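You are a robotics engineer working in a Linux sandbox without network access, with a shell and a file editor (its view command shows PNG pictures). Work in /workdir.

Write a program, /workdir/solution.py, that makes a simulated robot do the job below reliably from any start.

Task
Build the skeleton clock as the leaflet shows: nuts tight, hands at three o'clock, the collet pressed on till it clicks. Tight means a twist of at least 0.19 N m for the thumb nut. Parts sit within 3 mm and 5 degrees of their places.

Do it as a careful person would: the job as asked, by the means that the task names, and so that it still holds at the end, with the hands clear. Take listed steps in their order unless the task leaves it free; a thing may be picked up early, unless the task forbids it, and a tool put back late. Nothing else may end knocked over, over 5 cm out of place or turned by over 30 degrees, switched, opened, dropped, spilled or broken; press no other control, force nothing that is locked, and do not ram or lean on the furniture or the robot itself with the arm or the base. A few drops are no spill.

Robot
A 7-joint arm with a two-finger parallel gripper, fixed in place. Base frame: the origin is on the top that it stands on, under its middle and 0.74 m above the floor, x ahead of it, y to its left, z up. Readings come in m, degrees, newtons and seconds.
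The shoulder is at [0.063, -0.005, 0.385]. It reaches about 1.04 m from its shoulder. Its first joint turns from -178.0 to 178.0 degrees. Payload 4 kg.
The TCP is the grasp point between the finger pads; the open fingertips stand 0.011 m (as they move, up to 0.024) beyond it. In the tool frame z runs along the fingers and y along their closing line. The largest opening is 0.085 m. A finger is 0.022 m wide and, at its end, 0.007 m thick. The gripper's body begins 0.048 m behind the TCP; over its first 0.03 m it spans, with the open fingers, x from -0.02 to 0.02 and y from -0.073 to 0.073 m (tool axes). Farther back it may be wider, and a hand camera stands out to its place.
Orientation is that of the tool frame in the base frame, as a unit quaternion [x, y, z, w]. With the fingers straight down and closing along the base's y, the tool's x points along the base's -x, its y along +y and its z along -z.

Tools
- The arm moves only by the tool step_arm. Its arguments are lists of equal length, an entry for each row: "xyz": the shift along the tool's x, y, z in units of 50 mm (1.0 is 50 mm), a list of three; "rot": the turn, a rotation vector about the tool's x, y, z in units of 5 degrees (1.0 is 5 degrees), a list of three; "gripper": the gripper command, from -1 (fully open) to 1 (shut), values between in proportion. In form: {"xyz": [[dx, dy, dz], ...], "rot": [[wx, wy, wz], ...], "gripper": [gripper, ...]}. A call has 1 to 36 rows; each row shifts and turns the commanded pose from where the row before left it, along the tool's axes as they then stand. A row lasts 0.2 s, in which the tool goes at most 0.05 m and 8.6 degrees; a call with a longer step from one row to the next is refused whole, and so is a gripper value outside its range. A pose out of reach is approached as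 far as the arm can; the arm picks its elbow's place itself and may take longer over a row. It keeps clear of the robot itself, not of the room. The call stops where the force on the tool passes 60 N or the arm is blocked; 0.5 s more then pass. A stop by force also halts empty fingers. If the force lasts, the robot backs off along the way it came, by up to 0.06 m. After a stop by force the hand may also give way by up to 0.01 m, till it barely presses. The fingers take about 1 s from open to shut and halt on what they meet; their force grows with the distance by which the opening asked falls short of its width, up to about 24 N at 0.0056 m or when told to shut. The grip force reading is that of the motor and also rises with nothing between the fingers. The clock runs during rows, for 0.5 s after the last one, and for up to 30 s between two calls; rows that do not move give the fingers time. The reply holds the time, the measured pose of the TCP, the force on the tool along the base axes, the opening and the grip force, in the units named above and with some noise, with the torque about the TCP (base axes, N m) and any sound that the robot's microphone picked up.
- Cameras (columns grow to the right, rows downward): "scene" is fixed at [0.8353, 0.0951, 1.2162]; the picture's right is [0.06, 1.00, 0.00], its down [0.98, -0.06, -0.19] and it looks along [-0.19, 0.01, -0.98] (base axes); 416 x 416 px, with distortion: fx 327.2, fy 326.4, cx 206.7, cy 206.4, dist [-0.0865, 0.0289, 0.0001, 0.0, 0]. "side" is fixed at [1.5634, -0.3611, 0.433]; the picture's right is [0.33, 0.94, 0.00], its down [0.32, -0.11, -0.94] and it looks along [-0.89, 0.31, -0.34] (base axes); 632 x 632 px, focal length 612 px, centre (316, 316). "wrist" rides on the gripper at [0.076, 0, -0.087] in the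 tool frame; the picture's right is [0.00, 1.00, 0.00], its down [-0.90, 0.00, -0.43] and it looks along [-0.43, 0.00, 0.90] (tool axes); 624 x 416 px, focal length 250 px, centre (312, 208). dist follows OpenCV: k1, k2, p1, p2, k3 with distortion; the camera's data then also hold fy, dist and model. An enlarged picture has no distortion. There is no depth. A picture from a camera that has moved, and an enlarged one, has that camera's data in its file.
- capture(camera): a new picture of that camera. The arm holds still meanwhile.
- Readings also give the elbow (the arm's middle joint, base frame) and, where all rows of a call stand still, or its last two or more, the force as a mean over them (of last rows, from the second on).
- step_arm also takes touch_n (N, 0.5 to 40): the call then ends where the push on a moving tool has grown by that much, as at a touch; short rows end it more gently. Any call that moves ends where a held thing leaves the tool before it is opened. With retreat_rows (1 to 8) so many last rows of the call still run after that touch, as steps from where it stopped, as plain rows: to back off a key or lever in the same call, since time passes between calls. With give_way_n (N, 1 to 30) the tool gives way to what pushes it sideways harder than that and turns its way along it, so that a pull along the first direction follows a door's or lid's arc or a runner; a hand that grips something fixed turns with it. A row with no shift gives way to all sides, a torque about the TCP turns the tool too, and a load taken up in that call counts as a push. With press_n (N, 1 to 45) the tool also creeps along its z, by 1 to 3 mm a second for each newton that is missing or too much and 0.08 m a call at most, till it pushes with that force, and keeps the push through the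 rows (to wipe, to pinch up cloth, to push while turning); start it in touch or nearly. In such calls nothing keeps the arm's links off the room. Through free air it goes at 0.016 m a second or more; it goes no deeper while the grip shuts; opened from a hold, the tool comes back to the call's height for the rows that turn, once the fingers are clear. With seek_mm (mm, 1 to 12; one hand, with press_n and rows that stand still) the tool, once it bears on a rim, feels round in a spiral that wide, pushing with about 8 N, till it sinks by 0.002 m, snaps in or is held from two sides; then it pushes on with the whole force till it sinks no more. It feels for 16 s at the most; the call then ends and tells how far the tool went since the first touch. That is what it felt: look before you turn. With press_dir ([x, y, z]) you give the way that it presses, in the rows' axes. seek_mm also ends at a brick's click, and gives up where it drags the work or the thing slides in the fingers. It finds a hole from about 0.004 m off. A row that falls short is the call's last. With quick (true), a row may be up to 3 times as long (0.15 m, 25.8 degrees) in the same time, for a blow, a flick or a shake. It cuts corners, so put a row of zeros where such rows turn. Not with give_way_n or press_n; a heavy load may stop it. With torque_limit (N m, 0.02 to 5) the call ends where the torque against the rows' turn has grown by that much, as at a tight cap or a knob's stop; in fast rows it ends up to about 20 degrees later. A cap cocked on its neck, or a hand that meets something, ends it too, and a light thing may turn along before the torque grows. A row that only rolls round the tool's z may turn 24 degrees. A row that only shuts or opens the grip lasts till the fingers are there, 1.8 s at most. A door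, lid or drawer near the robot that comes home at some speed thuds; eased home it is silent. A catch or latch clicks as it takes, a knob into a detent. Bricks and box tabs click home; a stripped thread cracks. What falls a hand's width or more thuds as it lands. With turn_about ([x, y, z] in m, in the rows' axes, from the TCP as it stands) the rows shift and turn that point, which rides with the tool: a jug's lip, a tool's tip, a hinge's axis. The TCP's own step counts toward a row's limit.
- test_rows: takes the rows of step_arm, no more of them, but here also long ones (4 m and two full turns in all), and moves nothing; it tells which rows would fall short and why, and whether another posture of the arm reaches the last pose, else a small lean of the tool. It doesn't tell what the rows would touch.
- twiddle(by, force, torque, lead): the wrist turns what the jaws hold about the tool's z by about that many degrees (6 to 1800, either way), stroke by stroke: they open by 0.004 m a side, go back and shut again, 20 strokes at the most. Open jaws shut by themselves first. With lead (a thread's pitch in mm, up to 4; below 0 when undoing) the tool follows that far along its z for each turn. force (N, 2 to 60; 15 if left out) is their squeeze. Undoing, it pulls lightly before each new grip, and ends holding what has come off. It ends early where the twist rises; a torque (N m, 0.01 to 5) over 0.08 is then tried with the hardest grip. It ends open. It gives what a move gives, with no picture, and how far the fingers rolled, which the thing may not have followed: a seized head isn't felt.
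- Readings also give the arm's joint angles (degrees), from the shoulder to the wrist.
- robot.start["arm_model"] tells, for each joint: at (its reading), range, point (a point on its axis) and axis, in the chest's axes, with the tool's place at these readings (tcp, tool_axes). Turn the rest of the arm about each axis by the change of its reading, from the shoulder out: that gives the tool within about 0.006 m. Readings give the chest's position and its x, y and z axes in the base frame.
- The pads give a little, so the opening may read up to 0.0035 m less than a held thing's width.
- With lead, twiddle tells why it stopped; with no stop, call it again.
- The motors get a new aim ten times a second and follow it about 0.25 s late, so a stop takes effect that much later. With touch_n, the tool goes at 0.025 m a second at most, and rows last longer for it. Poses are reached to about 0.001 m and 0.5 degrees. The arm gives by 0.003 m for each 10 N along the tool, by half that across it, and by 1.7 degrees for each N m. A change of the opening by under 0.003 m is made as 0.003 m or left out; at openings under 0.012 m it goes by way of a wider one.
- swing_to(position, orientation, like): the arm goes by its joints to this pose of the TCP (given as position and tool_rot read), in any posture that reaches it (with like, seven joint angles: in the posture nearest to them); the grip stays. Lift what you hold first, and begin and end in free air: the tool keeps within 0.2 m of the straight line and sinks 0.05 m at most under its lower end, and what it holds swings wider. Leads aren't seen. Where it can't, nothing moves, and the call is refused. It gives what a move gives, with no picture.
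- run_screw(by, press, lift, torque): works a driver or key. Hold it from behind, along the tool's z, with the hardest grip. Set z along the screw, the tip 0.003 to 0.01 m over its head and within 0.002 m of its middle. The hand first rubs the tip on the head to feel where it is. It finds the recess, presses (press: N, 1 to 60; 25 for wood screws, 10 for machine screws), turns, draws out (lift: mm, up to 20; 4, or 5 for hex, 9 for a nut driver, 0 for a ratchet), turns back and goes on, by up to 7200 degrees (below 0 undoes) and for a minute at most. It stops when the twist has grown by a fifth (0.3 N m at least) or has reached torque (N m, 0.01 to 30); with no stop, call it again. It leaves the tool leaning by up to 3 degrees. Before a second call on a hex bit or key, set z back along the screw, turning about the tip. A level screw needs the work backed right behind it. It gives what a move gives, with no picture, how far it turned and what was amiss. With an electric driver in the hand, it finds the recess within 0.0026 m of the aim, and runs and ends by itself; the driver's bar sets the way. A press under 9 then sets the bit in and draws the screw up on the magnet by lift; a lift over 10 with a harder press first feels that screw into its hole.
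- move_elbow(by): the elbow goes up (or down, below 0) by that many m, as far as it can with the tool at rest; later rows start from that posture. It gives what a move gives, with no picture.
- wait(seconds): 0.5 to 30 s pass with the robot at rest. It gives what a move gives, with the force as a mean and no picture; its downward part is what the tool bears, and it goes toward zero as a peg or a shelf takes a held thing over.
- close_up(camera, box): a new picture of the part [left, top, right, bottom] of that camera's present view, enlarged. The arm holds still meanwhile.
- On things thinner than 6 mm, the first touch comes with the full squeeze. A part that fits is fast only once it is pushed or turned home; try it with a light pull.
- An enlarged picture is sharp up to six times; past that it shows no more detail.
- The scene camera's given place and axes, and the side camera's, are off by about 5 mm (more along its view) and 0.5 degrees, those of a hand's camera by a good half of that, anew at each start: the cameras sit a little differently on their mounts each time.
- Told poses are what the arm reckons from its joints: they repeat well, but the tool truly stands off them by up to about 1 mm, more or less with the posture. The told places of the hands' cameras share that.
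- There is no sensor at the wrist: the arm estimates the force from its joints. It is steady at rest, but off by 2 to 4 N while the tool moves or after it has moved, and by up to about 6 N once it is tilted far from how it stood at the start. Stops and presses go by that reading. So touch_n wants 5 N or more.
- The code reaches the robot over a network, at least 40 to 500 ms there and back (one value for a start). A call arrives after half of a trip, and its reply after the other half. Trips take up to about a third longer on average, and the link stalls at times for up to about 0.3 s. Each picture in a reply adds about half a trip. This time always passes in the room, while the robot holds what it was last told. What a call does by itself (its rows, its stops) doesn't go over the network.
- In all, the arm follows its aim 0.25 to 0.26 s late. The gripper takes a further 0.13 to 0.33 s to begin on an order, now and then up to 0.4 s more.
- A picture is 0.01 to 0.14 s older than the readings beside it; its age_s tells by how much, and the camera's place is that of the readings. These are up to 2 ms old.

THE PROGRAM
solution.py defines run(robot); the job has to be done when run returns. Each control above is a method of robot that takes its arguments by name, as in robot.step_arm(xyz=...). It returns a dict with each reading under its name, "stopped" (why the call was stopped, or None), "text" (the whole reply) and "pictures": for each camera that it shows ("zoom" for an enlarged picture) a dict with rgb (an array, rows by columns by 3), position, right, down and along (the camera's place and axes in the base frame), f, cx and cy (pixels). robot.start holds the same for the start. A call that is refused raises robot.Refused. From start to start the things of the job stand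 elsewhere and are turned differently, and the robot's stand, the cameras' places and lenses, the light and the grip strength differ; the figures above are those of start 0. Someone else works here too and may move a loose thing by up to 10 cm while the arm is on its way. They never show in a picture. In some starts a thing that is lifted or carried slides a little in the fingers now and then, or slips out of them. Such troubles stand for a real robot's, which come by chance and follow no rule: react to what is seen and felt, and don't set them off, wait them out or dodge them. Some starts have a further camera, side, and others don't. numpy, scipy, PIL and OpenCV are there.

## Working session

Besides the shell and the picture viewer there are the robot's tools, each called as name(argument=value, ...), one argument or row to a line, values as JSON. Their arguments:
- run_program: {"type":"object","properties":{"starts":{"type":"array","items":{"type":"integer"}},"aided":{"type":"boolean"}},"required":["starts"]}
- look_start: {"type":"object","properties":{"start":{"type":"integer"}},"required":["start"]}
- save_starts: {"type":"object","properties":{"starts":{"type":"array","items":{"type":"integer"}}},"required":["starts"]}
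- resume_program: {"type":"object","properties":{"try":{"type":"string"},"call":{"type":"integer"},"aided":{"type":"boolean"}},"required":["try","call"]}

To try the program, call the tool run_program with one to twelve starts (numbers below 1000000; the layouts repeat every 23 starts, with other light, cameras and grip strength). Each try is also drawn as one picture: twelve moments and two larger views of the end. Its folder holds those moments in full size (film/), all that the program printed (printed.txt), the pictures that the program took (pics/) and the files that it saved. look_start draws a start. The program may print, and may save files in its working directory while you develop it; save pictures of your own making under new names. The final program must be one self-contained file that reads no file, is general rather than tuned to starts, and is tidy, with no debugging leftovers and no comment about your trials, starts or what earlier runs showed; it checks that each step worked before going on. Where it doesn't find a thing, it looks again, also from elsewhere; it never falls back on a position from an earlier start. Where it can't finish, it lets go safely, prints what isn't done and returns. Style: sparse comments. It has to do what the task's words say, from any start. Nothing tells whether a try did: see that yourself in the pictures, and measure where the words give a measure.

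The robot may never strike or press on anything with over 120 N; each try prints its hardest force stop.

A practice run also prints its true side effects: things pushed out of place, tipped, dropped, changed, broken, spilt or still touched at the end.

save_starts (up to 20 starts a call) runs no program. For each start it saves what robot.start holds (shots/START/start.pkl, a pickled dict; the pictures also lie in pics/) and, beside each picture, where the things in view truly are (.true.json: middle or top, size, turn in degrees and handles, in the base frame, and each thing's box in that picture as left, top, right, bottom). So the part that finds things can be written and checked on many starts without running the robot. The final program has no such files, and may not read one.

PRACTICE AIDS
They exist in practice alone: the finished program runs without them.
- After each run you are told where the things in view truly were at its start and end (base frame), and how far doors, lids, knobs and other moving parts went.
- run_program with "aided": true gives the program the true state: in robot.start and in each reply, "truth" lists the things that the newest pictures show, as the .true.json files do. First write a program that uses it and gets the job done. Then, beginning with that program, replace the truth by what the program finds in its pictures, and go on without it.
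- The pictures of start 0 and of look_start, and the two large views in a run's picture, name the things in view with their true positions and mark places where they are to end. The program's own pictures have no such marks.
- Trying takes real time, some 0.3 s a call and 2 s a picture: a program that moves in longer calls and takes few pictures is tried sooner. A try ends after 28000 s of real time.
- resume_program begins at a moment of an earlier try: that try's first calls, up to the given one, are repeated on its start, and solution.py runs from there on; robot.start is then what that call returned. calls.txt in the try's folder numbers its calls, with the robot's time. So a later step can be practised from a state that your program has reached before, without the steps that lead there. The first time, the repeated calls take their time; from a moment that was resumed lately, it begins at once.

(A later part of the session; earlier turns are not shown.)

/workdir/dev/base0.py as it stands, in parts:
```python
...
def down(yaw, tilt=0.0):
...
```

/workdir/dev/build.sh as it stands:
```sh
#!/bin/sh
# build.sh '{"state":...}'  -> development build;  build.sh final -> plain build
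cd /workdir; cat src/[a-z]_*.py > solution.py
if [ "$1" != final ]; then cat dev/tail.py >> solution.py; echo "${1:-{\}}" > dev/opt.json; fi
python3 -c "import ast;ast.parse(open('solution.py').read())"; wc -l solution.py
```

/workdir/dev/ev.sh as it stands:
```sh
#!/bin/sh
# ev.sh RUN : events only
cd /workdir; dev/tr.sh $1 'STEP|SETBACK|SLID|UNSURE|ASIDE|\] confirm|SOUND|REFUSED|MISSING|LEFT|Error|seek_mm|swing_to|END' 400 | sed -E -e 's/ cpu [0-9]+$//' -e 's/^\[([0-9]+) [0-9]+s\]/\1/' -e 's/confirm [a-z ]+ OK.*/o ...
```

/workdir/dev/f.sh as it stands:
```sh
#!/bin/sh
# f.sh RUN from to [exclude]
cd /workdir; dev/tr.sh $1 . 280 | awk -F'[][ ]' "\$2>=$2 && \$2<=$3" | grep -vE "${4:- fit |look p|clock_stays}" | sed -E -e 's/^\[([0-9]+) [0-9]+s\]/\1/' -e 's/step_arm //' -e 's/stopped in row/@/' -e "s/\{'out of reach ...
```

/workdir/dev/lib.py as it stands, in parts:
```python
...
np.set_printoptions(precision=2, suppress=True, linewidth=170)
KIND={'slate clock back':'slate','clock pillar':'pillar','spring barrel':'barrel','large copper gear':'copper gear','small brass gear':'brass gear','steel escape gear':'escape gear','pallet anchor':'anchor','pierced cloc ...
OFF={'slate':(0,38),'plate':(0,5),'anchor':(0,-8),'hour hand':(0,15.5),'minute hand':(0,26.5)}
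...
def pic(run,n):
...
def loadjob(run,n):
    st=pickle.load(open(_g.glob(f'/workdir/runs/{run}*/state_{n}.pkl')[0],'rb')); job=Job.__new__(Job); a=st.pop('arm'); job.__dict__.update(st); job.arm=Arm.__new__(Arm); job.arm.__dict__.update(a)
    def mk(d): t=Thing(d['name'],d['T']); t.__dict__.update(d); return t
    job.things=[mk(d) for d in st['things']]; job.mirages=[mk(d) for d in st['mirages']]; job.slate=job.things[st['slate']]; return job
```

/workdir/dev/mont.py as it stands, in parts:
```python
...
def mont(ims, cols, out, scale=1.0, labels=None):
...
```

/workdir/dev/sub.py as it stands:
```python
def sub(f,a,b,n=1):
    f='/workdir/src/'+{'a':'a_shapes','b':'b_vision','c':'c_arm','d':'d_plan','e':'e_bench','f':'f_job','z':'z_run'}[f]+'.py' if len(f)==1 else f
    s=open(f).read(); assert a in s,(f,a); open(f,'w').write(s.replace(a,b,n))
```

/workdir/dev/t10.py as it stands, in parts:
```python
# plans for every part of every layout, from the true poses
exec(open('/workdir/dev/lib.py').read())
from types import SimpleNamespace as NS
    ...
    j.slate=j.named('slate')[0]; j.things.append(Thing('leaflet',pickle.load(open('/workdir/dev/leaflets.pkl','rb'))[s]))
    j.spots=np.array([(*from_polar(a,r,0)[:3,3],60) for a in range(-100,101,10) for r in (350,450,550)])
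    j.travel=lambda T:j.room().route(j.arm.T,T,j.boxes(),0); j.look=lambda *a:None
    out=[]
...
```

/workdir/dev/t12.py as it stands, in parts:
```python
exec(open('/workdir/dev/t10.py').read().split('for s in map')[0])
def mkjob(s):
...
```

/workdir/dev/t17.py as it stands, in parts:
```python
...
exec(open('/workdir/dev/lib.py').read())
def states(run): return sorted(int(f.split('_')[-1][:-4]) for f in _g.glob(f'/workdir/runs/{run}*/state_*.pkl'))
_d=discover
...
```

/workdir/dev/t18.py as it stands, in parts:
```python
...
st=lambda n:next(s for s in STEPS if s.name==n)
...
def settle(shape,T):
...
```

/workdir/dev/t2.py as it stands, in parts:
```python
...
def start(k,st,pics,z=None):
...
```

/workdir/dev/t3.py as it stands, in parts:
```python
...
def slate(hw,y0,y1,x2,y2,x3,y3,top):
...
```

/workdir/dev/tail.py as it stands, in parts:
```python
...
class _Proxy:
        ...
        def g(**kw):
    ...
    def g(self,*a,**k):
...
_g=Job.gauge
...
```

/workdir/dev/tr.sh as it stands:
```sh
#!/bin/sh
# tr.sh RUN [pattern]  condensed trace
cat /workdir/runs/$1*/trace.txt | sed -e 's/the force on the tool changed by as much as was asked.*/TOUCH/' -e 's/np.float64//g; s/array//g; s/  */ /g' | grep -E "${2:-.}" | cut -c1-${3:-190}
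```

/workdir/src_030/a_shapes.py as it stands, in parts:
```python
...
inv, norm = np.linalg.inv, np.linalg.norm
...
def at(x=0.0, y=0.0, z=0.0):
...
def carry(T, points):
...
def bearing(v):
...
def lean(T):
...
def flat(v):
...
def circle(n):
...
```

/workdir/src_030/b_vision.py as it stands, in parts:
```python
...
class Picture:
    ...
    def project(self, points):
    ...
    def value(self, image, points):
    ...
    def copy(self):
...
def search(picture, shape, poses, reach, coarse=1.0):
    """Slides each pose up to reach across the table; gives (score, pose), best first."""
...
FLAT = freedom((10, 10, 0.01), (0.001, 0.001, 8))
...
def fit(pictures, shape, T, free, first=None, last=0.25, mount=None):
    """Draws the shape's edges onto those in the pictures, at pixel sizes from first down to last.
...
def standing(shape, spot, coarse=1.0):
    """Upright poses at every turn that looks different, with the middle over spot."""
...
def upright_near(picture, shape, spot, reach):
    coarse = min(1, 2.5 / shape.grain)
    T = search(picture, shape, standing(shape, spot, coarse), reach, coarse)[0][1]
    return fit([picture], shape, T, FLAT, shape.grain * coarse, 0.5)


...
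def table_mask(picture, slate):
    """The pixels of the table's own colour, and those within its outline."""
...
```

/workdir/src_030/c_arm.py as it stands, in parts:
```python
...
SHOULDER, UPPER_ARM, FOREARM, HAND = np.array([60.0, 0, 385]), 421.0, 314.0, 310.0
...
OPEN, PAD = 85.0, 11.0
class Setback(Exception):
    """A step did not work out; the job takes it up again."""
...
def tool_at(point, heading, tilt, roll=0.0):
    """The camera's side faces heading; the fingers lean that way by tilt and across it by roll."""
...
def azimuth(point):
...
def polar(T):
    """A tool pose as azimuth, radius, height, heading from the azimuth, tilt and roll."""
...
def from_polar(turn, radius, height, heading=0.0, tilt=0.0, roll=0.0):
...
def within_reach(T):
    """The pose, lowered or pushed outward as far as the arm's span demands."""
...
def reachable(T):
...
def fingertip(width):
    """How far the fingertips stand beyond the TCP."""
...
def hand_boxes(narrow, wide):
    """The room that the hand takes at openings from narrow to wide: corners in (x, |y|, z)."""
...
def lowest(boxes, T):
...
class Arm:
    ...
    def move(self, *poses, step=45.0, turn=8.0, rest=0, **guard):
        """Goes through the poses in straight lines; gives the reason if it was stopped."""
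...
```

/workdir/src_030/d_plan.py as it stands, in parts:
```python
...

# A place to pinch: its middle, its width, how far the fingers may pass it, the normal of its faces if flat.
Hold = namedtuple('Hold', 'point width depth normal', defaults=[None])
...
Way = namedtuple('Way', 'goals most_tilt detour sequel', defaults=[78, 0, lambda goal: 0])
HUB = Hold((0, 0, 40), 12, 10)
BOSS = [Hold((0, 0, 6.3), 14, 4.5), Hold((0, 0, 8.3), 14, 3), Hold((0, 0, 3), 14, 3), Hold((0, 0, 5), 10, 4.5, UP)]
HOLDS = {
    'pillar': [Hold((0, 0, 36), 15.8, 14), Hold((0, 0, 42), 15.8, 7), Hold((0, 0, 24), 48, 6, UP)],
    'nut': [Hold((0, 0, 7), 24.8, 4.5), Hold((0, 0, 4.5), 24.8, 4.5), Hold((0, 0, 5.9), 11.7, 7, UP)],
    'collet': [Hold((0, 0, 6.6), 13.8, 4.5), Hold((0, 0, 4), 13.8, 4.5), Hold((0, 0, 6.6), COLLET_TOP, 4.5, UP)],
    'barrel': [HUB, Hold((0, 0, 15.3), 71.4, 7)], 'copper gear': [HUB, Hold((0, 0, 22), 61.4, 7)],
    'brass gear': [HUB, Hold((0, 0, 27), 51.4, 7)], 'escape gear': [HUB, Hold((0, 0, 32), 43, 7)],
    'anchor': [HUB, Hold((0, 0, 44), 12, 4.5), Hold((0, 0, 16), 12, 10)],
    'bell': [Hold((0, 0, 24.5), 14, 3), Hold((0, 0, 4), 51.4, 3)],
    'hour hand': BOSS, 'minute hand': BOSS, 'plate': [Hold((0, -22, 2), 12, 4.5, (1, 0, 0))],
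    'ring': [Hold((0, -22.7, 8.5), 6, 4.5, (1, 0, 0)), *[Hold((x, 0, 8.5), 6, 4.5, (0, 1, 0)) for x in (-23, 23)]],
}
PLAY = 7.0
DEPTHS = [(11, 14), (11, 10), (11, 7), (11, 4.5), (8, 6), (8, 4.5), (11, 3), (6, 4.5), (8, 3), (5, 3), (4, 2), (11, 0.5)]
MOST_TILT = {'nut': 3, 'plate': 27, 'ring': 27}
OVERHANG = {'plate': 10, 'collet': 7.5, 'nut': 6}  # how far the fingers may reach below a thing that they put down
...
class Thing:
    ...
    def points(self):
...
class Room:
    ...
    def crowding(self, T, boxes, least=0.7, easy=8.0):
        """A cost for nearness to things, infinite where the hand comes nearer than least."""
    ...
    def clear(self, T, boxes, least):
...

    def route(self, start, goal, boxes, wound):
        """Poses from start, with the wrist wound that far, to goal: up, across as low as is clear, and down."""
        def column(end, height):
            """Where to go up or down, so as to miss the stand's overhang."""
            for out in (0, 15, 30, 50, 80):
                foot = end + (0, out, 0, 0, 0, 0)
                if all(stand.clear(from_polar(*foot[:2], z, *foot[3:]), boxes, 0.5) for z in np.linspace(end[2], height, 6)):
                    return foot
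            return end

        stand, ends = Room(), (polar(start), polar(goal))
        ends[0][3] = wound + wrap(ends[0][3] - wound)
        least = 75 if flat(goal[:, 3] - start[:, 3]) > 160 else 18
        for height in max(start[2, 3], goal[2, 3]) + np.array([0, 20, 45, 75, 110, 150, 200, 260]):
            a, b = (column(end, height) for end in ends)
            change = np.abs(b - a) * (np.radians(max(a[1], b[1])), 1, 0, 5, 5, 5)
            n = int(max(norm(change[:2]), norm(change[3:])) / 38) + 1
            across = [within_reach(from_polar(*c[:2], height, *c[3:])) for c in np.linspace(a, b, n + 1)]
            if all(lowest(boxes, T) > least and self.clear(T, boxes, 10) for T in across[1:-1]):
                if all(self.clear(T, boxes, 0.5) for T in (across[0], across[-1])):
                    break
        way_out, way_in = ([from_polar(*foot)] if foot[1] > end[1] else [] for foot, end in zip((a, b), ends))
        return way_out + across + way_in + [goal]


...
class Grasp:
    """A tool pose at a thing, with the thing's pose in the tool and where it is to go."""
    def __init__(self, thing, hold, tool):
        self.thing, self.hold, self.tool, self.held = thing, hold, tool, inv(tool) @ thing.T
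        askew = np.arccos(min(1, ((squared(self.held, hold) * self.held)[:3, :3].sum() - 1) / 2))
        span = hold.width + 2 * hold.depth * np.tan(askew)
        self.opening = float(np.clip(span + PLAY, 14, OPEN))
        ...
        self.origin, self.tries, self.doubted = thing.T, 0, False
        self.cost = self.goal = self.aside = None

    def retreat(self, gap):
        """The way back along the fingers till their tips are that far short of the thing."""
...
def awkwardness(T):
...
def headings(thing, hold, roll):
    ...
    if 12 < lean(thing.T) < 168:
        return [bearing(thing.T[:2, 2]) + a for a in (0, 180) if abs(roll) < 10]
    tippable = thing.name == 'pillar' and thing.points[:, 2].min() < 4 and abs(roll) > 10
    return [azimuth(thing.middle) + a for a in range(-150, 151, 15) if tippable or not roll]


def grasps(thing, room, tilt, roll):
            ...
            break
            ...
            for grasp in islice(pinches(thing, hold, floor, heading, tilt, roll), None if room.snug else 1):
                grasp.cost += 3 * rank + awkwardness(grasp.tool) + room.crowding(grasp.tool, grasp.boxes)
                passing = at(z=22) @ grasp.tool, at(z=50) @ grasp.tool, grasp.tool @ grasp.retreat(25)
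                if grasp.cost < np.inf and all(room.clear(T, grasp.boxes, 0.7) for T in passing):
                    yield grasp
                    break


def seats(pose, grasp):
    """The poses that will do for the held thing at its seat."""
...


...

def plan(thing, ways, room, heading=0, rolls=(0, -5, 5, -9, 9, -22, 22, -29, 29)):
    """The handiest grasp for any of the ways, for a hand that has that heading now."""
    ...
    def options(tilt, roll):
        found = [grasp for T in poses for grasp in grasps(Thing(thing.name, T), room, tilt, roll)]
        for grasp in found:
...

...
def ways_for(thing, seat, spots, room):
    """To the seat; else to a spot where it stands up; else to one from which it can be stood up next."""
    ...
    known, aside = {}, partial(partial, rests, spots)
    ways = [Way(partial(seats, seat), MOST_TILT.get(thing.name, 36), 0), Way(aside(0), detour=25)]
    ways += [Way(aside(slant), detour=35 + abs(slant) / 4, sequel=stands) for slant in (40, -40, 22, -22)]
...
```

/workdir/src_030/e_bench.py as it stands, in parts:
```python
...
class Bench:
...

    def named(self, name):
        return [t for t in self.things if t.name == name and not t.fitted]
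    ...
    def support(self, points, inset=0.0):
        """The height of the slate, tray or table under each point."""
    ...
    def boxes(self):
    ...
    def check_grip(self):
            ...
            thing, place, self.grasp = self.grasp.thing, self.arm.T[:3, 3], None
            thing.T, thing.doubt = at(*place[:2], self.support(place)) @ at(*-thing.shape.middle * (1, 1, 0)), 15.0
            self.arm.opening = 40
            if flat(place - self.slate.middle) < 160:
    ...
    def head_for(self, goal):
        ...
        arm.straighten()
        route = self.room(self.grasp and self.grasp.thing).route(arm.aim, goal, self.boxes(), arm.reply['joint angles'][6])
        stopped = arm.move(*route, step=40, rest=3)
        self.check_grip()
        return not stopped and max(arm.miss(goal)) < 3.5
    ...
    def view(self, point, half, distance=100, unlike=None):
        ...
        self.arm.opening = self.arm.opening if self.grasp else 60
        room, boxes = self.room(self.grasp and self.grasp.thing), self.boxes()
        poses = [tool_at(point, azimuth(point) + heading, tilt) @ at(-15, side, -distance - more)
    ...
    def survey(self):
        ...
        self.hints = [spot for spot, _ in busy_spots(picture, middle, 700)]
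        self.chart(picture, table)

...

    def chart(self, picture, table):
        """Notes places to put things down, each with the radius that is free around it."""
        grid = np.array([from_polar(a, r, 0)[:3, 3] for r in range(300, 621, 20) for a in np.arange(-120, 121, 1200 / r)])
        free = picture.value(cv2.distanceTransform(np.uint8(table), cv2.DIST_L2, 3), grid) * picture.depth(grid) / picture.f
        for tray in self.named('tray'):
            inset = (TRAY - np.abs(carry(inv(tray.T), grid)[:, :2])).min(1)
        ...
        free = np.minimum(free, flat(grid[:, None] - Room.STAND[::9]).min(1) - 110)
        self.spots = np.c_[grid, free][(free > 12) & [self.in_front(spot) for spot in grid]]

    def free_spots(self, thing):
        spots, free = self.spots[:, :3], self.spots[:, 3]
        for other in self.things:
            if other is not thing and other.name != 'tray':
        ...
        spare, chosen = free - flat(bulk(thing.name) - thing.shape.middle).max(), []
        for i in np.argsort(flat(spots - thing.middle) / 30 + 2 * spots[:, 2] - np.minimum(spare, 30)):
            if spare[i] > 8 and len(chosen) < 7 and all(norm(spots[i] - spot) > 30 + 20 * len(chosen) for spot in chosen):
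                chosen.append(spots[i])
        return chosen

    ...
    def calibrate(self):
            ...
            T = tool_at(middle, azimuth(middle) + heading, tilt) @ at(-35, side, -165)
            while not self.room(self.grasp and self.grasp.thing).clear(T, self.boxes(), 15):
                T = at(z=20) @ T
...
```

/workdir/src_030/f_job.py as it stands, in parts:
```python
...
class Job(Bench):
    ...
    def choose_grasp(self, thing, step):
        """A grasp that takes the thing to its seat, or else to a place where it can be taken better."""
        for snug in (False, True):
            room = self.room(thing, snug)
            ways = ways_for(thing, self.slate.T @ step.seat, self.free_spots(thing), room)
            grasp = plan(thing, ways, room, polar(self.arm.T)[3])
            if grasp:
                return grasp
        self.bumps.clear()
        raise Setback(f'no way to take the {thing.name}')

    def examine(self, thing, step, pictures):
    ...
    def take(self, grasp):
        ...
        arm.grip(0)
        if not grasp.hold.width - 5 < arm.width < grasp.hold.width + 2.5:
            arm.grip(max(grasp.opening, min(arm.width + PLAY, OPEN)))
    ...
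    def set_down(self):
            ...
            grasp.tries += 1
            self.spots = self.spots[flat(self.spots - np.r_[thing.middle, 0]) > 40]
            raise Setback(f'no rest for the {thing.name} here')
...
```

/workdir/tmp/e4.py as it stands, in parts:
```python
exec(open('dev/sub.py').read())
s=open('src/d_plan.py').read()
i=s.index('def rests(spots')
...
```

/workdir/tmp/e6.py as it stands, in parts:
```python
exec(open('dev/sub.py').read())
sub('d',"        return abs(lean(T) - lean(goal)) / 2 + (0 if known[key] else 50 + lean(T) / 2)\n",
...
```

View /workdir/tmp/m.png

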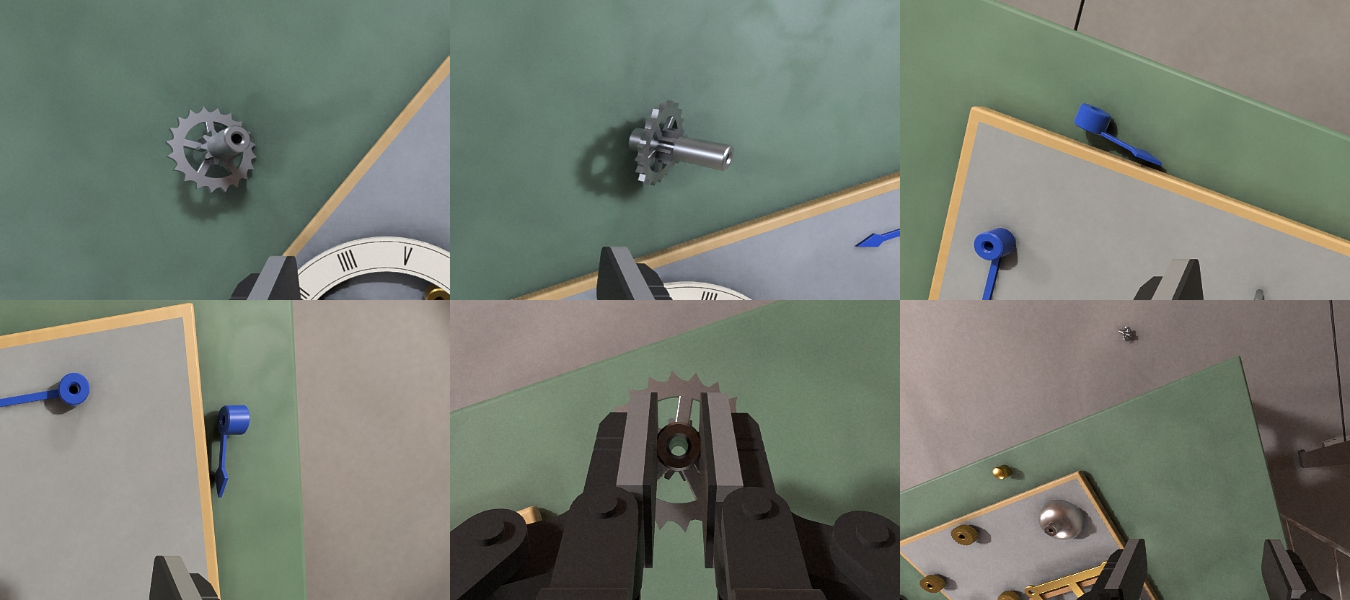

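```bash
cd /workdir; cat > /tmp/e.py <<'E'
exec(open('dev/sub.py').read())
# holds
sub('d','''HUB = Hold((0, 0, 40), 12, 10)
''','''HUB, FOOT = Hold((0, 0, 40), 12, 10), Hold((0, 0, 6), 12, 7)
''')
sub('d','''    'barrel': [HUB, Hold((0, 0, 15.3), 71.4, 7)], 'copper gear': [HUB, Hold((0, 0, 22), 61.4, 7)],
    'brass gear': [HUB, Hold((0, 0, 27), 51.4, 7)], 'escape gear': [HUB, Hold((0, 0, 32), 43, 7)],
    'anchor': [HUB, Hold((0, 0, 44), 12, 4.5), Hold((0, 0, 16), 12, 10)],
    'bell': [Hold((0, 0, 24.5), 14, 3), Hold((0, 0, 4), 51.4, 3)],
    'hour hand': BOSS, 'minute hand': BOSS, 'plate': [Hold((0, -22, 2), 12, 4.5, (1, 0, 0))],
''','''    'barrel': [HUB, Hold((0, 0, 15.3), 71.4, 7)],
    'copper gear': [HUB, FOOT, Hold((0, 0, 22), 61.4, 7)],
    'brass gear': [HUB, FOOT, Hold((0, 0, 27), 51.4, 7)],
    'escape gear': [HUB, FOOT, Hold((0, 0, 32), 43, 7)],
    'anchor': [HUB, Hold((0, 0, 44), 12, 4.5), Hold((0, 0, 16), 12, 10)],
    'bell': [Hold((0, 0, 24.5), 14, 3), Hold((0, 0, 4), 51.4, 3)],
    'hour hand': BOSS,
    'minute hand': BOSS,
    'plate': [Hold((0, -22, 2), 12, 4.5, (1, 0, 0))],
''')
sub('d','''MOST_TILT = {'nut': 3, 'plate': 27, 'ring': 27}''','''MOST_TILT = dict.fromkeys(HOLDS, 46) | {'nut': 3, 'plate': 27, 'ring': 27}''')
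sub('d','MOST_TILT.get(thing.name, 36)','MOST_TILT[thing.name]')
sub('f','MOST_TILT.get(thing.name, 36)','MOST_TILT[thing.name]')
sub('d','''        return [bearing(thing.T[:2, 2]) + a for a in (0, 180) if abs(roll) < 10]
''','''        axis = thing.T[:3, 2]
        cosine = np.tan(np.radians(roll)) * axis[2] / flat(axis)
        return [bearing(axis) + 90 + side * np.degrees(np.arccos(cosine)) for side in (1, -1) if abs(cosine) < 1]
''')
sub('d','''                grasp.cost += 3 * rank + awkwardness(grasp.tool) + room.crowding(grasp.tool, grasp.boxes)
                passing = at(z=22) @ grasp.tool, at(z=50) @ grasp.tool, grasp.tool @ grasp.retreat(25)
                if grasp.cost < np.inf and all(room.clear(T, grasp.boxes, 0.7) for T in passing):
                    yield grasp
                    break
''','''                if grasp.weigh(room, 3 * rank):
                    yield grasp
                    break


def grabs(thing, room, tilt, roll):
    """Grasps that just shut on a thing however it lies, and leave it to turn between the fingers."""
    floor, tip = thing.points[:, 2].min(), fingertip(0)
    for heading in azimuth(thing.middle) + np.arange(-90, 91, 15):
        for depth, across in product((12, 8, 5, 2, -1, -4), (0, 6 * np.sign(tilt))):
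            tool = tool_at(thing.points.mean(0), heading, tilt, roll) @ at(across, 0, depth - tip)
            x, y, z = carry(inv(tool), thing.points).T
            between, caught = y[(np.abs(x) < PAD + 1) & (z < tip + 1)], (np.abs(x) < PAD - 2) & (z < tip - 2.5)
            if caught.sum() > 3 and np.ptp(between) < 72 and reachable(tool) and reachable(at(z=22) @ tool):
                tool = tool @ at(y=(between.min() + between.max()) / 2)
                back = inv(thing.T) @ tool
                grasp = Grasp(thing, Hold(carry(back, (0, 0, tip - 3)), np.ptp(between), 0, back[:3, 1]), tool)
                grasp.boxes = hand_boxes(0, grasp.opening + 1)
                if lowest(grasp.boxes, tool) > floor + 1 and grasp.weigh(room, (12 - depth + grasp.hold.width / 3) / 2):
                    yield grasp
                    break
''')
sub('d','''        self.cost = self.goal = self.aside = None
''','''        self.cost, self.goal, self.aside = 0.0, None, False

    def weigh(self, room, extra):
        """Adds up what the grasp costs; tells whether the hand can get there and away."""
        self.cost += extra + awkwardness(self.tool) + room.crowding(self.tool, self.boxes)
        passing = at(z=22) @ self.tool, at(z=50) @ self.tool, self.tool @ self.retreat(25)
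        return self.cost < np.inf and all(room.clear(T, self.boxes, 0.7) for T in passing)
''')
sub('d','''def plan(thing, ways, room, heading=0, rolls=(0, -5, 5, -9, 9, -22, 22, -29, 29)):''','''def plan(thing, ways, room, heading=0, rolls=(0, -5, 5, -9, 9, -22, 22, -29, 29), source=grasps):''')
sub('d','for grasp in grasps(Thing(thing.name, T), room, tilt, roll)]','for grasp in source(Thing(thing.name, T), room, tilt, roll)]')
sub('f','''        for snug in (False, True):
            room = self.room(thing, snug)
            ways = ways_for(thing, self.slate.T @ step.seat, self.free_spots(thing), room)
            grasp = plan(thing, ways, room, polar(self.arm.T)[3])
            if grasp:
                return grasp
        self.bumps.clear()
        raise Setback(f'no way to take the {thing.name}')
''','''        spots, heading = self.free_spots(thing), polar(self.arm.T)[3]
        for snug in (False, True):
            room = self.room(thing, snug)
            grasp = plan(thing, ways_for(thing, self.slate.T @ step.seat, spots, room), room, heading)
            if grasp:
                return grasp
        grasp = plan(thing, [Way(partial(rests, spots, None), detour=1)], room, heading, (0, -9, 9), grabs)
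        if grasp is None:
            self.bumps.clear()
            raise Setback(f'no way to take the {thing.name}')
        return grasp
''')
sub('f','''        if not grasp.hold.width - 5 < arm.width < grasp.hold.width + 2.5:''','''        if not (grasp.hold.width - 5 if grasp.hold.depth else 2) < arm.width < grasp.hold.width + 2.5:''')
sub('d','''# A place to pinch: its middle, its width, how far the fingers may pass it, the normal of its faces if flat.''','''# A place to pinch: its middle, its width, how far the fingers may pass it (0 in a mere grab), its faces' normal if flat.''')
# route
sub('d','''    def route(self, start, goal, boxes, wound):
        """Poses from start, with the wrist wound that far, to goal: up, across as low as is clear, and down."""
''','''    def route(self, start, goal, boxes, wound, laden):
        """Poses from start, with the wrist wound that far, to goal: up, across and down.
        A laden hand keeps as low as is clear, and does not swing out over the table's edge."""
        def pose(place, height):
            return within_reach(from_polar(*place[:2], height, *place[3:]))

        def passable(place, height):
            return lowest(boxes, pose(place, height)) > least and self.clear(pose(place, height), boxes, 10)

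''')
sub('d','''        least = 75 if flat(goal[:, 3] - start[:, 3]) > 160 else 18
''','''        least = 64 if flat(goal[:, 3] - start[:, 3]) > 160 else 18
''')
sub('d','''            n = int(max(norm(change[:2]), norm(change[3:])) / 38) + 1
            across = [within_reach(from_polar(*c[:2], height, *c[3:])) for c in np.linspace(a, b, n + 1)]
            if all(lowest(boxes, T) > least and self.clear(T, boxes, 10) for T in across[1:-1]):
                if all(self.clear(T, boxes, 0.5) for T in (across[0], across[-1])):
                    break
        way_out, way_in = ([from_polar(*foot)] if foot[1] > end[1] else [] for foot, end in zip((a, b), ends))
        return way_out + across + way_in + [goal]
''','''            places = np.linspace(a, b, int(max(norm(change[:2]), norm(change[3:])) / 38) + 2)
            if laden:
                chord = np.cos(np.radians(b[0] - a[0]) / 2) / np.cos(np.radians(places[:, 0] - (a[0] + b[0]) / 2))
                places[:, 1] = np.maximum(places[:, 1] * chord, np.minimum(places[:, 1], 400))
            if all(passable(place, height) for place in places[1:-1]):
                if all(self.clear(pose(place, height), boxes, 0.5) for place in (a, b)):
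                    break
        levels = np.arange(height, start[2, 3] if laden else height, -10)
        needs = [min(takewhile(partial(passable, place), levels), default=height) for place in places[1:]]
        across = list(map(pose, places, np.maximum.accumulate([*needs, height])))
        way_out, way_in = ([from_polar(*foot)] if foot[1] > end[1] else [] for foot, end in zip((a, b), ends))
        return way_out + across + way_in + [goal]
''')
sub('e','''        route = self.room(self.grasp and self.grasp.thing).route(arm.aim, goal, self.boxes(), arm.reply['joint angles'][6])
        stopped = arm.move(*route, step=40, rest=3)
''','''        route = self.surroundings().route(arm.aim, goal, self.boxes(), arm.reply['joint angles'][6], bool(self.grasp))
        stopped = arm.move(*route, step=24 if self.grasp else 40, rest=3)
''')
sub('e','''    def named(self, name):''','''    def surroundings(self):
        return self.room(self.grasp and self.grasp.thing)

    def named(self, name):''')
sub('e','room, boxes = self.room(self.grasp and self.grasp.thing), self.boxes()','room, boxes = self.surroundings(), self.boxes()')
sub('e','while not self.room(self.grasp and self.grasp.thing).clear(','while not self.surroundings().clear(')
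# spots
sub('e','self.chart(picture, table)','self.chart(picture, table, within)')
sub('e','''    def chart(self, picture, table):
        """Notes places to put things down, each with the radius that is free around it."""
        grid = np.array([from_polar(a, r, 0)[:3, 3] for r in range(300, 621, 20) for a in np.arange(-120, 121, 1200 / r)])
        free = picture.value(cv2.distanceTransform(np.uint8(table), cv2.DIST_L2, 3), grid) * picture.depth(grid) / picture.f
''','''    def chart(self, picture, *masks):
        """Notes places to put things down, each with the radius that is free and the distance from the table's edge."""
        grid = np.array([from_polar(a, r, 0)[:3, 3] for r in range(300, 701, 20) for a in np.arange(-120, 121, 1200 / r)])
        free, inland = (picture.value(cv2.distanceTransform(np.uint8(mask), cv2.DIST_L2, 3), grid) *
                        picture.depth(grid) / picture.f for mask in masks)
''')
sub('e','self.spots = np.c_[grid, free][','self.spots = np.c_[grid, free, inland][')
sub('e','''        spots, free = self.spots[:, :3], self.spots[:, 3]
''','''        spots, free, inland = self.spots[:, :3], self.spots[:, 3], self.spots[:, 4]
''')
sub('e','''        for i in np.argsort(flat(spots - thing.middle) / 30 + 2 * spots[:, 2] - np.minimum(spare, 30)):
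            if spare[i] > 8 and len(chosen) < 7 and all(norm(spots[i] - spot) > 30 + 20 * len(chosen) for spot in chosen):
                chosen.append(spots[i])
''','''        for i in np.argsort(flat(spots - thing.middle) / 30 + 2 * spots[:, 2] - np.minimum(spare, 30) - np.minimum(inland / 3, 50)):
            if spare[i] > 8 and len(chosen) < (7 if inland[i] > 120 else 3):
                if all(norm(spots[i] - spot) > 30 + 12 * len(chosen) for spot in chosen):
                    chosen.append(spots[i])
''')
sub('f','self.spots = self.spots[flat(self.spots - np.r_[thing.middle, 0]) > 40]','self.spots = self.spots[flat(self.spots[:, :3] - thing.middle) > 40]')
sub('dev/t10.py','j.boxes(),0)','j.boxes(),0,False)')
sub('dev/t10.py','[:3,3],60) for','[:3,3],60,200) for')
sub('dev/lib.py',"job.slate=job.things[st['slate']]; return job","job.slate=job.things[st['slate']]\n    if job.spots.shape[1]==4: job.spots=np.c_[job.spots,200+0*job.spots[:,0]]\n    return job")
E
python3 /tmp/e.py; cat > dev/t22.py <<'E'
# staging spots drawn on the overview
exec(open('/workdir/dev/lib.py').read())
def states(run): return sorted(int(f.split('_')[-1][:-4]) for f in _g.glob(f'/workdir/runs/{run}*/state_*.pkl'))
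ims=[]
for a in sys.argv[1:]:
    run='030_start'+a; job=loadjob(run,states(run)[6]); n=min(int(f.split('/v')[-1][:-4]) for f in _g.glob(f'/workdir/runs/{run}/v*.pkl'))
    p=pic(run,n); p.T=job.drift@p.T; job.chart(p,*table_mask(p,job.slate.T)); im=p.rgb.copy()
    for s in job.spots: cv2.circle(im,tuple(np.int32(p.project(s[:3]))),3,(0,0,255) if s[4]>120 else (255,120,0),-1)
    th=job.named('escape gear')[0]
    for i,s in enumerate(job.free_spots(th)): cv2.putText(im,str(i),tuple(np.int32(p.project(s[:3]))-(10,-10)),0,1.3,(255,0,0),4)
    h=im.shape[0]; ims.append(cv2.resize(im[:,:int(h*.85)],None,fx=520/h,fy=520/h,interpolation=cv2.INTER_AREA))
mont(ims,3,'/workdir/tmp/m.png',1,['']*len(ims))
E
python3 dev/t22.py 34 40 12
```

```text
(no output)
```

View /workdir/tmp/m.png

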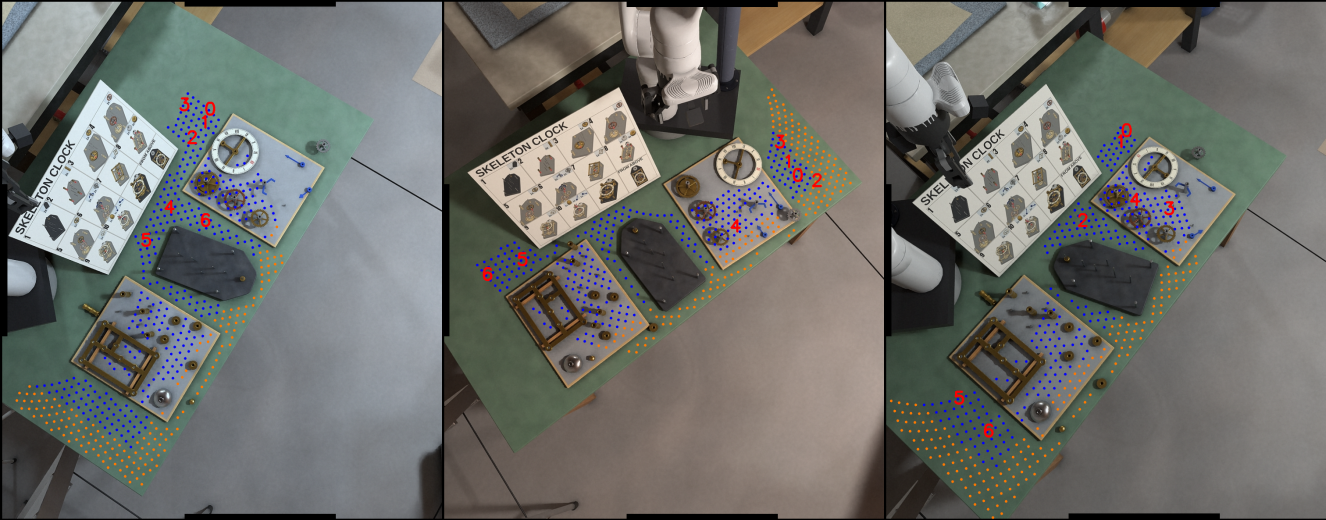

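```bash
cd /workdir; cat > /tmp/e.py <<'E'
exec(open('dev/sub.py').read())
sub('e','''        for i in np.argsort(flat(spots - thing.middle) / 30 + 2 * spots[:, 2] - np.minimum(spare, 30) - np.minimum(inland / 3, 50)):
''','''        bother = flat(spots - thing.middle) / 30 + np.abs(flat(spots - SHOULDER) - 460) / 15 + 2 * spots[:, 2]
        for i in np.argsort(bother - np.minimum(spare, 30) - np.minimum(inland / 3, 50)):
''')
E
python3 /tmp/e.py; cat > dev/t23.py <<'E'
# regrasp chain from a stored state: run:state:name
exec(open('/workdir/dev/t18.py').read().split("if __name__")[0])
for a in sys.argv[1:]:
    run,n,name=a.split(':'); job=loadjob(run,int(n)); th=job.named(name)[0]; t=time.time()
    n0=min(int(f.split('/v')[-1][:-4]) for f in _g.glob(f'/workdir/runs/{run}/v*.pkl')); p=pic(run,n0); p.T=job.drift@p.T; job.chart(p,*table_mask(p,job.slate.T))
    for k in range(4):
        th.doubt=0.3; g=job.choose_grasp(th,st(name))
        print(a,'cost %.0f'%g.cost,polar(g.tool).round(),'hold',np.round(g.hold.point),'%.0f'%g.hold.width,g.hold.depth,'at',(carry(g.held,g.hold.point)-(0,0,fingertip(g.hold.width))).round(1),'->',polar(g.goal@inv(g.held)).round(),'lean %.0f'%lean(g.goal),'%.0fs'%(time.time()-t),flush=True)
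        if k==0:
            r=job.room(th).route(at(z=22)@g.tool,at(z=35)@g.goal@inv(g.held),np.r_[g.boxes],0,True); print(' '.join('%d,%d,%d'%tuple(T[:3,3]) for T in r))
        if not g.aside: break
        th.T=settle(th.shape,g.goal)
E
timeout 550 python3 dev/t23.py 030_start12:227:'escape gear' & timeout 550 python3 dev/t23.py 030_start82:347:'hour hand' 030_start34:182:'escape gear'; wait
```

```text
030_start12:227:escape gear cost 128 [ 26. 811.  45. -79.  40.  22.] hold [0 0 6] 12 7 at [-0.  0. -7.] -> [ 20. 445.  28.  -0. -28.  -0.] lean 72 99s
791,349,102 771,334,102 751,319,102 731,304,102 710,290,102 690,276,102 669,262,102 648,249,102 627,236,102 606,223,102 585,210,102 564,198,102 543,186,102 521,174,102 499,163,102 478,152,112 478,152,62
030_start12:227:escape gear cost 39 [ 20. 410.  34.   1.  10.  -0.] hold [ 0  0 32] 43 7 at [ 0. -0. -7.] -> [-73. 372.  41.  -0. -54.   0.] lean 0 102s
030_start12:227:escape gear cost 5 [-73. 360.  60.  -0.   0.  -0.] hold [ 0  0 40] 12 10 at [-0.   0.  -4.5] -> [ -2. 421.  76.  -5.   0.  -0.] lean 0 103sTraceback (most recent call last):
  File "/workdir/dev/t23.py", line 7, in <module>
    th.doubt=0.3; g=job.choose_grasp(th,st(name))
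                    ~~~~~~~~~~~~~~~~^^^^^^^^^^^^^
  File "/workdir/src/f_job.py", line 41, in choose_grasp
    raise Setback(f'no way to take the {thing.name}')
Setback: no way to take the hour hand
```

```bash
cd /workdir; cat > /tmp/v.py <<'E'
exec(open('/workdir/dev/t18.py').read().split("if __name__")[0])
job=loadjob('030_start82',347); th=job.named('hour hand')[0]; th.doubt=.3
tray=min(job.named('tray'),key=lambda t:flat(t.middle-th.middle)); P=carry(inv(tray.T),th.points)
print('tray frame',P.min(0),P.max(0),'doubt',tray.doubt,'axis',th.T[:3,2],'blade',th.T[:3,1],'centroid',th.points.mean(0),th.T[:3,3])
room=job.room(th,True); C=Counter()
floor, tip = th.points[:, 2].min(), fingertip(0); out=[]
for tilt,roll in product(range(10,66,5),(0,-9,9,-22,22)):
  for heading in azimuth(th.middle) + np.arange(-90, 91, 15):
    for depth, across in product((8, 5, 2, -1, -4), (0, 6,10,-6)):
        tool = tool_at(th.points.mean(0), heading, tilt, roll) @ at(across, 0, depth - tip)
        if not(reachable(tool) and reachable(at(z=22) @ tool)): break
        x, y, z = carry(inv(tool), th.points).T
        between, caught = y[(np.abs(x) < PAD + 1) & (z < tip + 1)], (np.abs(x) < PAD - 1) & (z < tip - 2.5)
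        if caught.sum()<=3: C['caught']+=1; continue
        tool = tool @ at(y=(between.min() + between.max()) / 2); back = inv(th.T) @ tool
        g = Grasp(th, Hold(carry(back, (0, 0, tip - 3)), np.ptp(between), 0, back[:3, 1]), tool); g.boxes = hand_boxes(0, g.opening + 1)
        if lowest(g.boxes, tool) <= floor + 1: C['floor']+=1; continue
        if not g.weigh(room,0): C['room']+=1; continue
        out.append((round(g.cost),tilt,roll,round(heading-azimuth(th.middle)),depth,across,int(caught.sum()),round(np.ptp(between))))
print(C,len(out)); print(*sorted(out)[:14],sep='\n')
E
python3 /tmp/v.py
```

```text
tray frame [  47.56 -178.52   -0.63] [  91.34 -162.85   13.33] doubt 1.0 axis [ 0.61 -0.79  0.  ] blade [-0.79 -0.61 -0.01] centroid [904.41  84.79   6.25] [906.51  91.46   6.34]
Counter({'floor': 4214, 'caught': 634, 'room': 348}) 47
(12, 40, 0, 15, -1, 10, 5, 12)
(15, 30, 9, -45, -1, 10, 18, 14)
(15, 30, 9, -45, 2, 10, 43, 15)
(16, 25, 9, -30, -1, 10, 19, 15)
(16, 25, 9, -30, 2, 10, 47, 16)
(17, 30, 9, -30, -1, 10, 16, 14)
(17, 30, 9, -30, 2, 10, 45, 16)
(17, 35, 9, -45, -1, 10, 17, 31)
(18, 25, 9, -15, -1, 10, 20, 15)
(18, 30, 9, -45, -4, 6, 4, 37)
(18, 35, 9, -30, -1, 10, 12, 14)
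(18, 35, 9, -30, 2, 10, 41, 16)
(18, 50, 0, -45, -1, 10, 18, 33)
(18, 50, 0, -45, 2, 10, 39, 33)
```

```bash
cd /workdir; cat > /tmp/e.py <<'E'
exec(open('dev/sub.py').read())
s=open('src/d_plan.py').read(); a=s.index('def grabs('); b=s.index('def seats(')
s=s[:a]+'''def grabs(thing, room, tilt, roll):
    """Grasps that just shut on a thing however it lies, and leave it to turn between the fingers."""
    points, tip = thing.points, fingertip(0)
    for heading in azimuth(thing.middle) + np.arange(-90, 91, 15):
        for depth, across in product((12, 8, 5, 2, -1, -4), (0, 6, 9.5)):
            tool = tool_at(points.mean(0), heading, tilt, roll) @ at(across * np.sign(tilt), 0, depth - tip)
            if not (reachable(tool) and reachable(at(z=22) @ tool)):
                break
            x, y, z = carry(inv(tool), points).T
            between, caught = y[(np.abs(x) < PAD + 1) & (z < tip + 1)], ((np.abs(x) < PAD - 1) & (z < tip - 2.5)).mean()
            if caught > 0.02 and np.ptp(between) < 72:
                tool = tool @ at(y=(between.min() + between.max()) / 2)
                back = inv(thing.T) @ tool
                grasp = Grasp(thing, Hold(carry(back, (0, 0, tip - 3)), np.ptp(between), 0, back[:3, 1]), tool)
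                grasp.boxes = hand_boxes(0, grasp.opening + 1)
                if lowest(grasp.boxes, tool) > points[:, 2].min() + 1 and grasp.weigh(room, 2 / caught + grasp.opening / 6):
                    yield grasp
                    break


'''+s[b:]
open('src/d_plan.py','w').write(s)
sub('f','(0, -9, 9), grabs)','source=grabs)')
E
python3 /tmp/e.py;  timeout 550 python3 dev/t23.py 030_start82:347:'hour hand' & timeout 550 python3 dev/t23.py  030_start34:182:'escape gear' 030_start12:87:pillar; wait
```

```text
030_start34:182:escape gear cost 25 [ 13. 897.  61.   0.  35.  -0.] hold [ 0  0 40] 12 10 at [-6.  0. -3.] -> [-10. 503.  77.  59.  35.  -0.] lean 0 2s
030_start82:347:hour hand cost 38 [  6. 847.  31. -31.  30.   5.] hold [ 6. -2.  9.] 16 0 at [-0.  -0.  -3.2] -> [ 36. 661.  31.  -1.  30.   5.] lean 90 6s
902,88,101 876,118,101 850,147,101 825,174,101 801,199,101 777,224,101 753,247,101 730,269,101 707,290,101 684,310,101 662,330,101 640,348,101 618,366,101 597,384,111 597,384,66
030_start82:347:hour hand cost 60 [ 35. 674.  29. -29.   5.  -0.] hold [0. 0. 8.] 14 3 at [-6. -0. -3.] -> [ 21. 608.  37.  -1.  55.  -0.] lean 40 8s
934,199,92 908,168,92 881,138,92 854,111,92 827,85,92 800,61,92 773,38,92 746,17,92 719,-1,92 691,-19,92 664,-35,102 637,-50,112 610,-63,112 582,-75,112 555,-85,112 555,-85,112
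030_start12:87:pillar cost 54 [-26. 153.  29. -19. -40.  -0.] hold [ 0  0 36] 16 14 at [ 6.  0. -3.] -> [-80. 301.  45. -94.  51.   0.] lean 0 6s
030_start82:347:hour hand cost 14 [ 21. 620.  36. -61.   0.  -0.] hold [0. 0. 6.] 14 4.5 at [-0.  -0.  -4.5] -> [ -7. 485. 105.  82.   0.   0.] lean 0 10s
198,-66,99 201,-79,99 204,-92,99 206,-106,99 207,-120,99 209,-138,99 217,-167,99 223,-192,99 225,-210,99 220,-223,99 207,-230,99 184,-233,99 165,-242,99 153,-256,99 141,-270,99 127,-283,99 111,-296,99 111,-296,79
030_start12:87:pillar cost 7 [-84. 300.  47.  -0.   0.  -0.] hold [ 0  0 36] 16 14 at [  0.   0. -14.] -> [ -8. 366.  62.  -5.   0.  -0.] lean 0 8s
```

```bash
cd /workdir; for s in 16 19 40 45; do echo "== $s"; dev/ev.sh 030_start$s 70 | cut -c1-1100; done; dev/f.sh 030_start12 98 110 ' fit |look p|clock_stays' 150; dev/f.sh 030_start19 266 320 'step_arm| fit |look p|clock_stays' 150
```

```text
== 16
pil pil pil 87 pillar;pil bar cop bra esc 210 anchor;217 swing_to 0 {'position': [0.5996073801369641, 0.02058823211744692,  ok;pla bel 274 nut;285 gauged nut [0.4 0.2 1.6] [ 0.1 1.9 -0. ] 0.78 SLID  ok;rin hou 345 minute hand;354 !minute hand slipped out;min 376 collet;404 SOUND snap ok;407 END cpu 206 mem 377;
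== 19
pil pil pil pil bar cop bra 158 escape gear;160 ASIDE;esc 202 anchor;222 confirm anchor NOT [ 0.3 -0.4 0. ] yaw 4.0 lean 0.2;anc 257 plate;266 !plate slipped out;266 plate;278 !fingers met something beside the plate;pla bel nut rin hou min 415 collet;441 SOUND snap ok;444 END cpu 225 mem 387;
== 40
pil pil pil pil bar cop bra esc anc pla bel nut rin hou min 332 collet;359 SOUND snap ok;362 END cpu 197 mem 361;
== 45
pil pil pil pil bar cop bra esc anc pla bel 230 nut;248 SEEK ok;257 ring;270 !ring slipped out;rin hou min 333 collet;363 SOUND snap ok;366 END cpu 170 mem 360;
98 1 [197.9 -66.5 28.3] F [-1.9 -2.1 2. ] w 15.0 [-35 63 3 122 -13 36 6] 
99 3 [197.9 -66.8 50.6] F [-1.5 -3.6 0.5] w 15.0 [-34 59 3 123 -12 38 5] 
100 22 [661.8 -50.1 79.8] F [-0.1 0.4 0. ] w 15.0 [ 39 68 39 111 -24 -20 -41] 
101 gauged pillar [ 0. 0. -1.1] [0. 0.5 0.1] 0.95 
102 3 [662.4 -49.3 69.2] F [-0.5 -0.6 1.1] w 15.0 [ 38 70 39 110 -25 -20 -41] 
103 16 T [662.4 -49.1 55.7] F [-0.9 -0.5 2.6] w 15.0 [ 38 71 38 109 -25 -21 -42] @ 6: TOUCH
104 13 T [662.2 -49.1 55.5] F [-0.4 -0.7 1.7] w 15.0 [ 38 71 38 109 -25 -21 -42] @ 3: TOUCH
104 SETBACK no rest for the pillar here
104 STEP pillar held cpu 118
105 move_elbow 0 {'by': 0.2} [663.4 -49.1 55.6] F [ 0.1 -1.3 1.4] w 15.0 [ 22 65 14 108 -49 -34 -4] OOR 'row 1'}
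106 14 [ 529.4 -176. 79.4] F [-0.3 -2.1 1.5] w 15.0 [-17 63 4 137 1 -70 -4] 
107 gauged pillar [ 0.2 -0. -0.3] [-0. -0.1 -0. ] 0.92 
108 3 [ 529.8 -174.8 69.7] F [ 0.3 -2.3 1. ] w 15.0 [-17 65 4 137 1 -71 -4] 
109 3 [ 530.4 -176. 69.5] F [ 0.3 -1.7 1.9] w 15.0 [-18 65 4 136 2 -70 -4] 
110 3 [ 529.5 -175.8 69.2] F [ 0.8 -1.4 2.1] w 15.0 [-18 65 4 137 2 -71 -4] 
266 SETBACK the plate slipped out
266 STEP plate cpu 169
270 identified 4s plate [ 274. -247. 21.7] lean 0 0.91 2
270 grasp 0.3s cost 10.0 [-49.5 305. 43.9 6.7 0. -0. ] -> [-11.7 485.6 86.5 146.5 0. -0. ] hold at [-0. -0. -4.5] 
272 grasp 0.3s cost 9.8 [-49.5 305. 43.8 6.7 0. -0. ] -> [-11.7 485.6 86.5 146.5 0. -0. ] hold at [ 0. -0. -4.5] 
278 SETBACK the fingers met something beside the plate
278 STEP plate cpu 175
282 identified 4s plate [ 281.1 -253.9 21.1] lean 0 1.10 2
282 grasp 0.2s cost 2.0 [-48.6 358.6 43.4 5.8 0. -0. ] -> [-11.7 485.6 86.5 -33.5 -0. 0. ] hold at [-0. -0. -4.5] 
284 grasp 0.1s cost 1.7 [-48.6 358.6 43.4 5.8 0. -0. ] -> [-11.7 485.6 86.5 -33.5 -0.1 0. ] hold at [ 0. -0. -4.5] 
293 gauged plate [ 0.4 0.2 -0.1] [ 0.1 -0. 0.2] 0.92 
295 gauged plate [ 0.1 0.1 -0. ] [ 0.1 -0. 0. ] 0.92 
297 release at [-0. -0.8 64.2]
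300 confirm plate OK [-0.3 -0.2 0.2] yaw 0.2 lean 0.1
300 STEP bell cpu 187
302 identified 0s bell [ 345.5 -386.4 9. ] lean 0 0.74 1
302 grasp 0.3s cost 0.6 [-53.5 480.4 55.2 -15. 0. -0. ] -> [ 2.6 361.7 82.5 3.7 0. 0. ] hold at [-0. -0. -3.] 
304 grasp 0.3s cost 0.5 [-53.5 480.7 55.8 -15. 0. -0. ] -> [ 2.6 361.7 82.5 3.7 0. 0. ] hold at [ 0. 0. -3.] 
313 gauged bell [ 0.2 0.3 -0.5] [-0.1 1.1 0. ] 0.63 
315 gauged bell [ 0. -0.1 -0. ] [-0.1 -0.4 0. ] 0.70 
319 release at [ 0.7 140. 36.8]
```

```bash
cd /workdir; cat > /tmp/e.py <<'E'
exec(open('dev/sub.py').read())
sub('b','''    T = search(picture, shape, standing(shape, spot, coarse), reach, coarse)[0][1]
    return fit([picture], shape, T, FLAT, shape.grain * coarse, 0.5)
''','''    poses = [T for _, T in search(picture, shape, standing(shape, spot, coarse), reach, coarse)]
    poses = poses[:1] + [T for T in poses if T[:3, 0] @ poses[0][:3, 0] < 0][:1]
    return max((fit([picture], shape, T, FLAT, shape.grain * coarse, 0.5) for T in poses), key=partial(rate, [picture], shape))
''')
sub('e','''            thing.T, thing.doubt = at(*place[:2], self.support(place)) @ at(*-thing.shape.middle * (1, 1, 0)), 15.0
''','''            thing.T = at(*place[:2], self.support(place)) @ at(*-thing.shape.middle * (1, 1, 0))
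            thing.doubt = max(15.0, thing.shape.radius / 2)
''')
E
python3 /tmp/e.py; rm -rf src_031; cp -r src src_031; dev/build.sh '{"attempts":10,"nuts":1}'
```

```text
2262 solution.py
```

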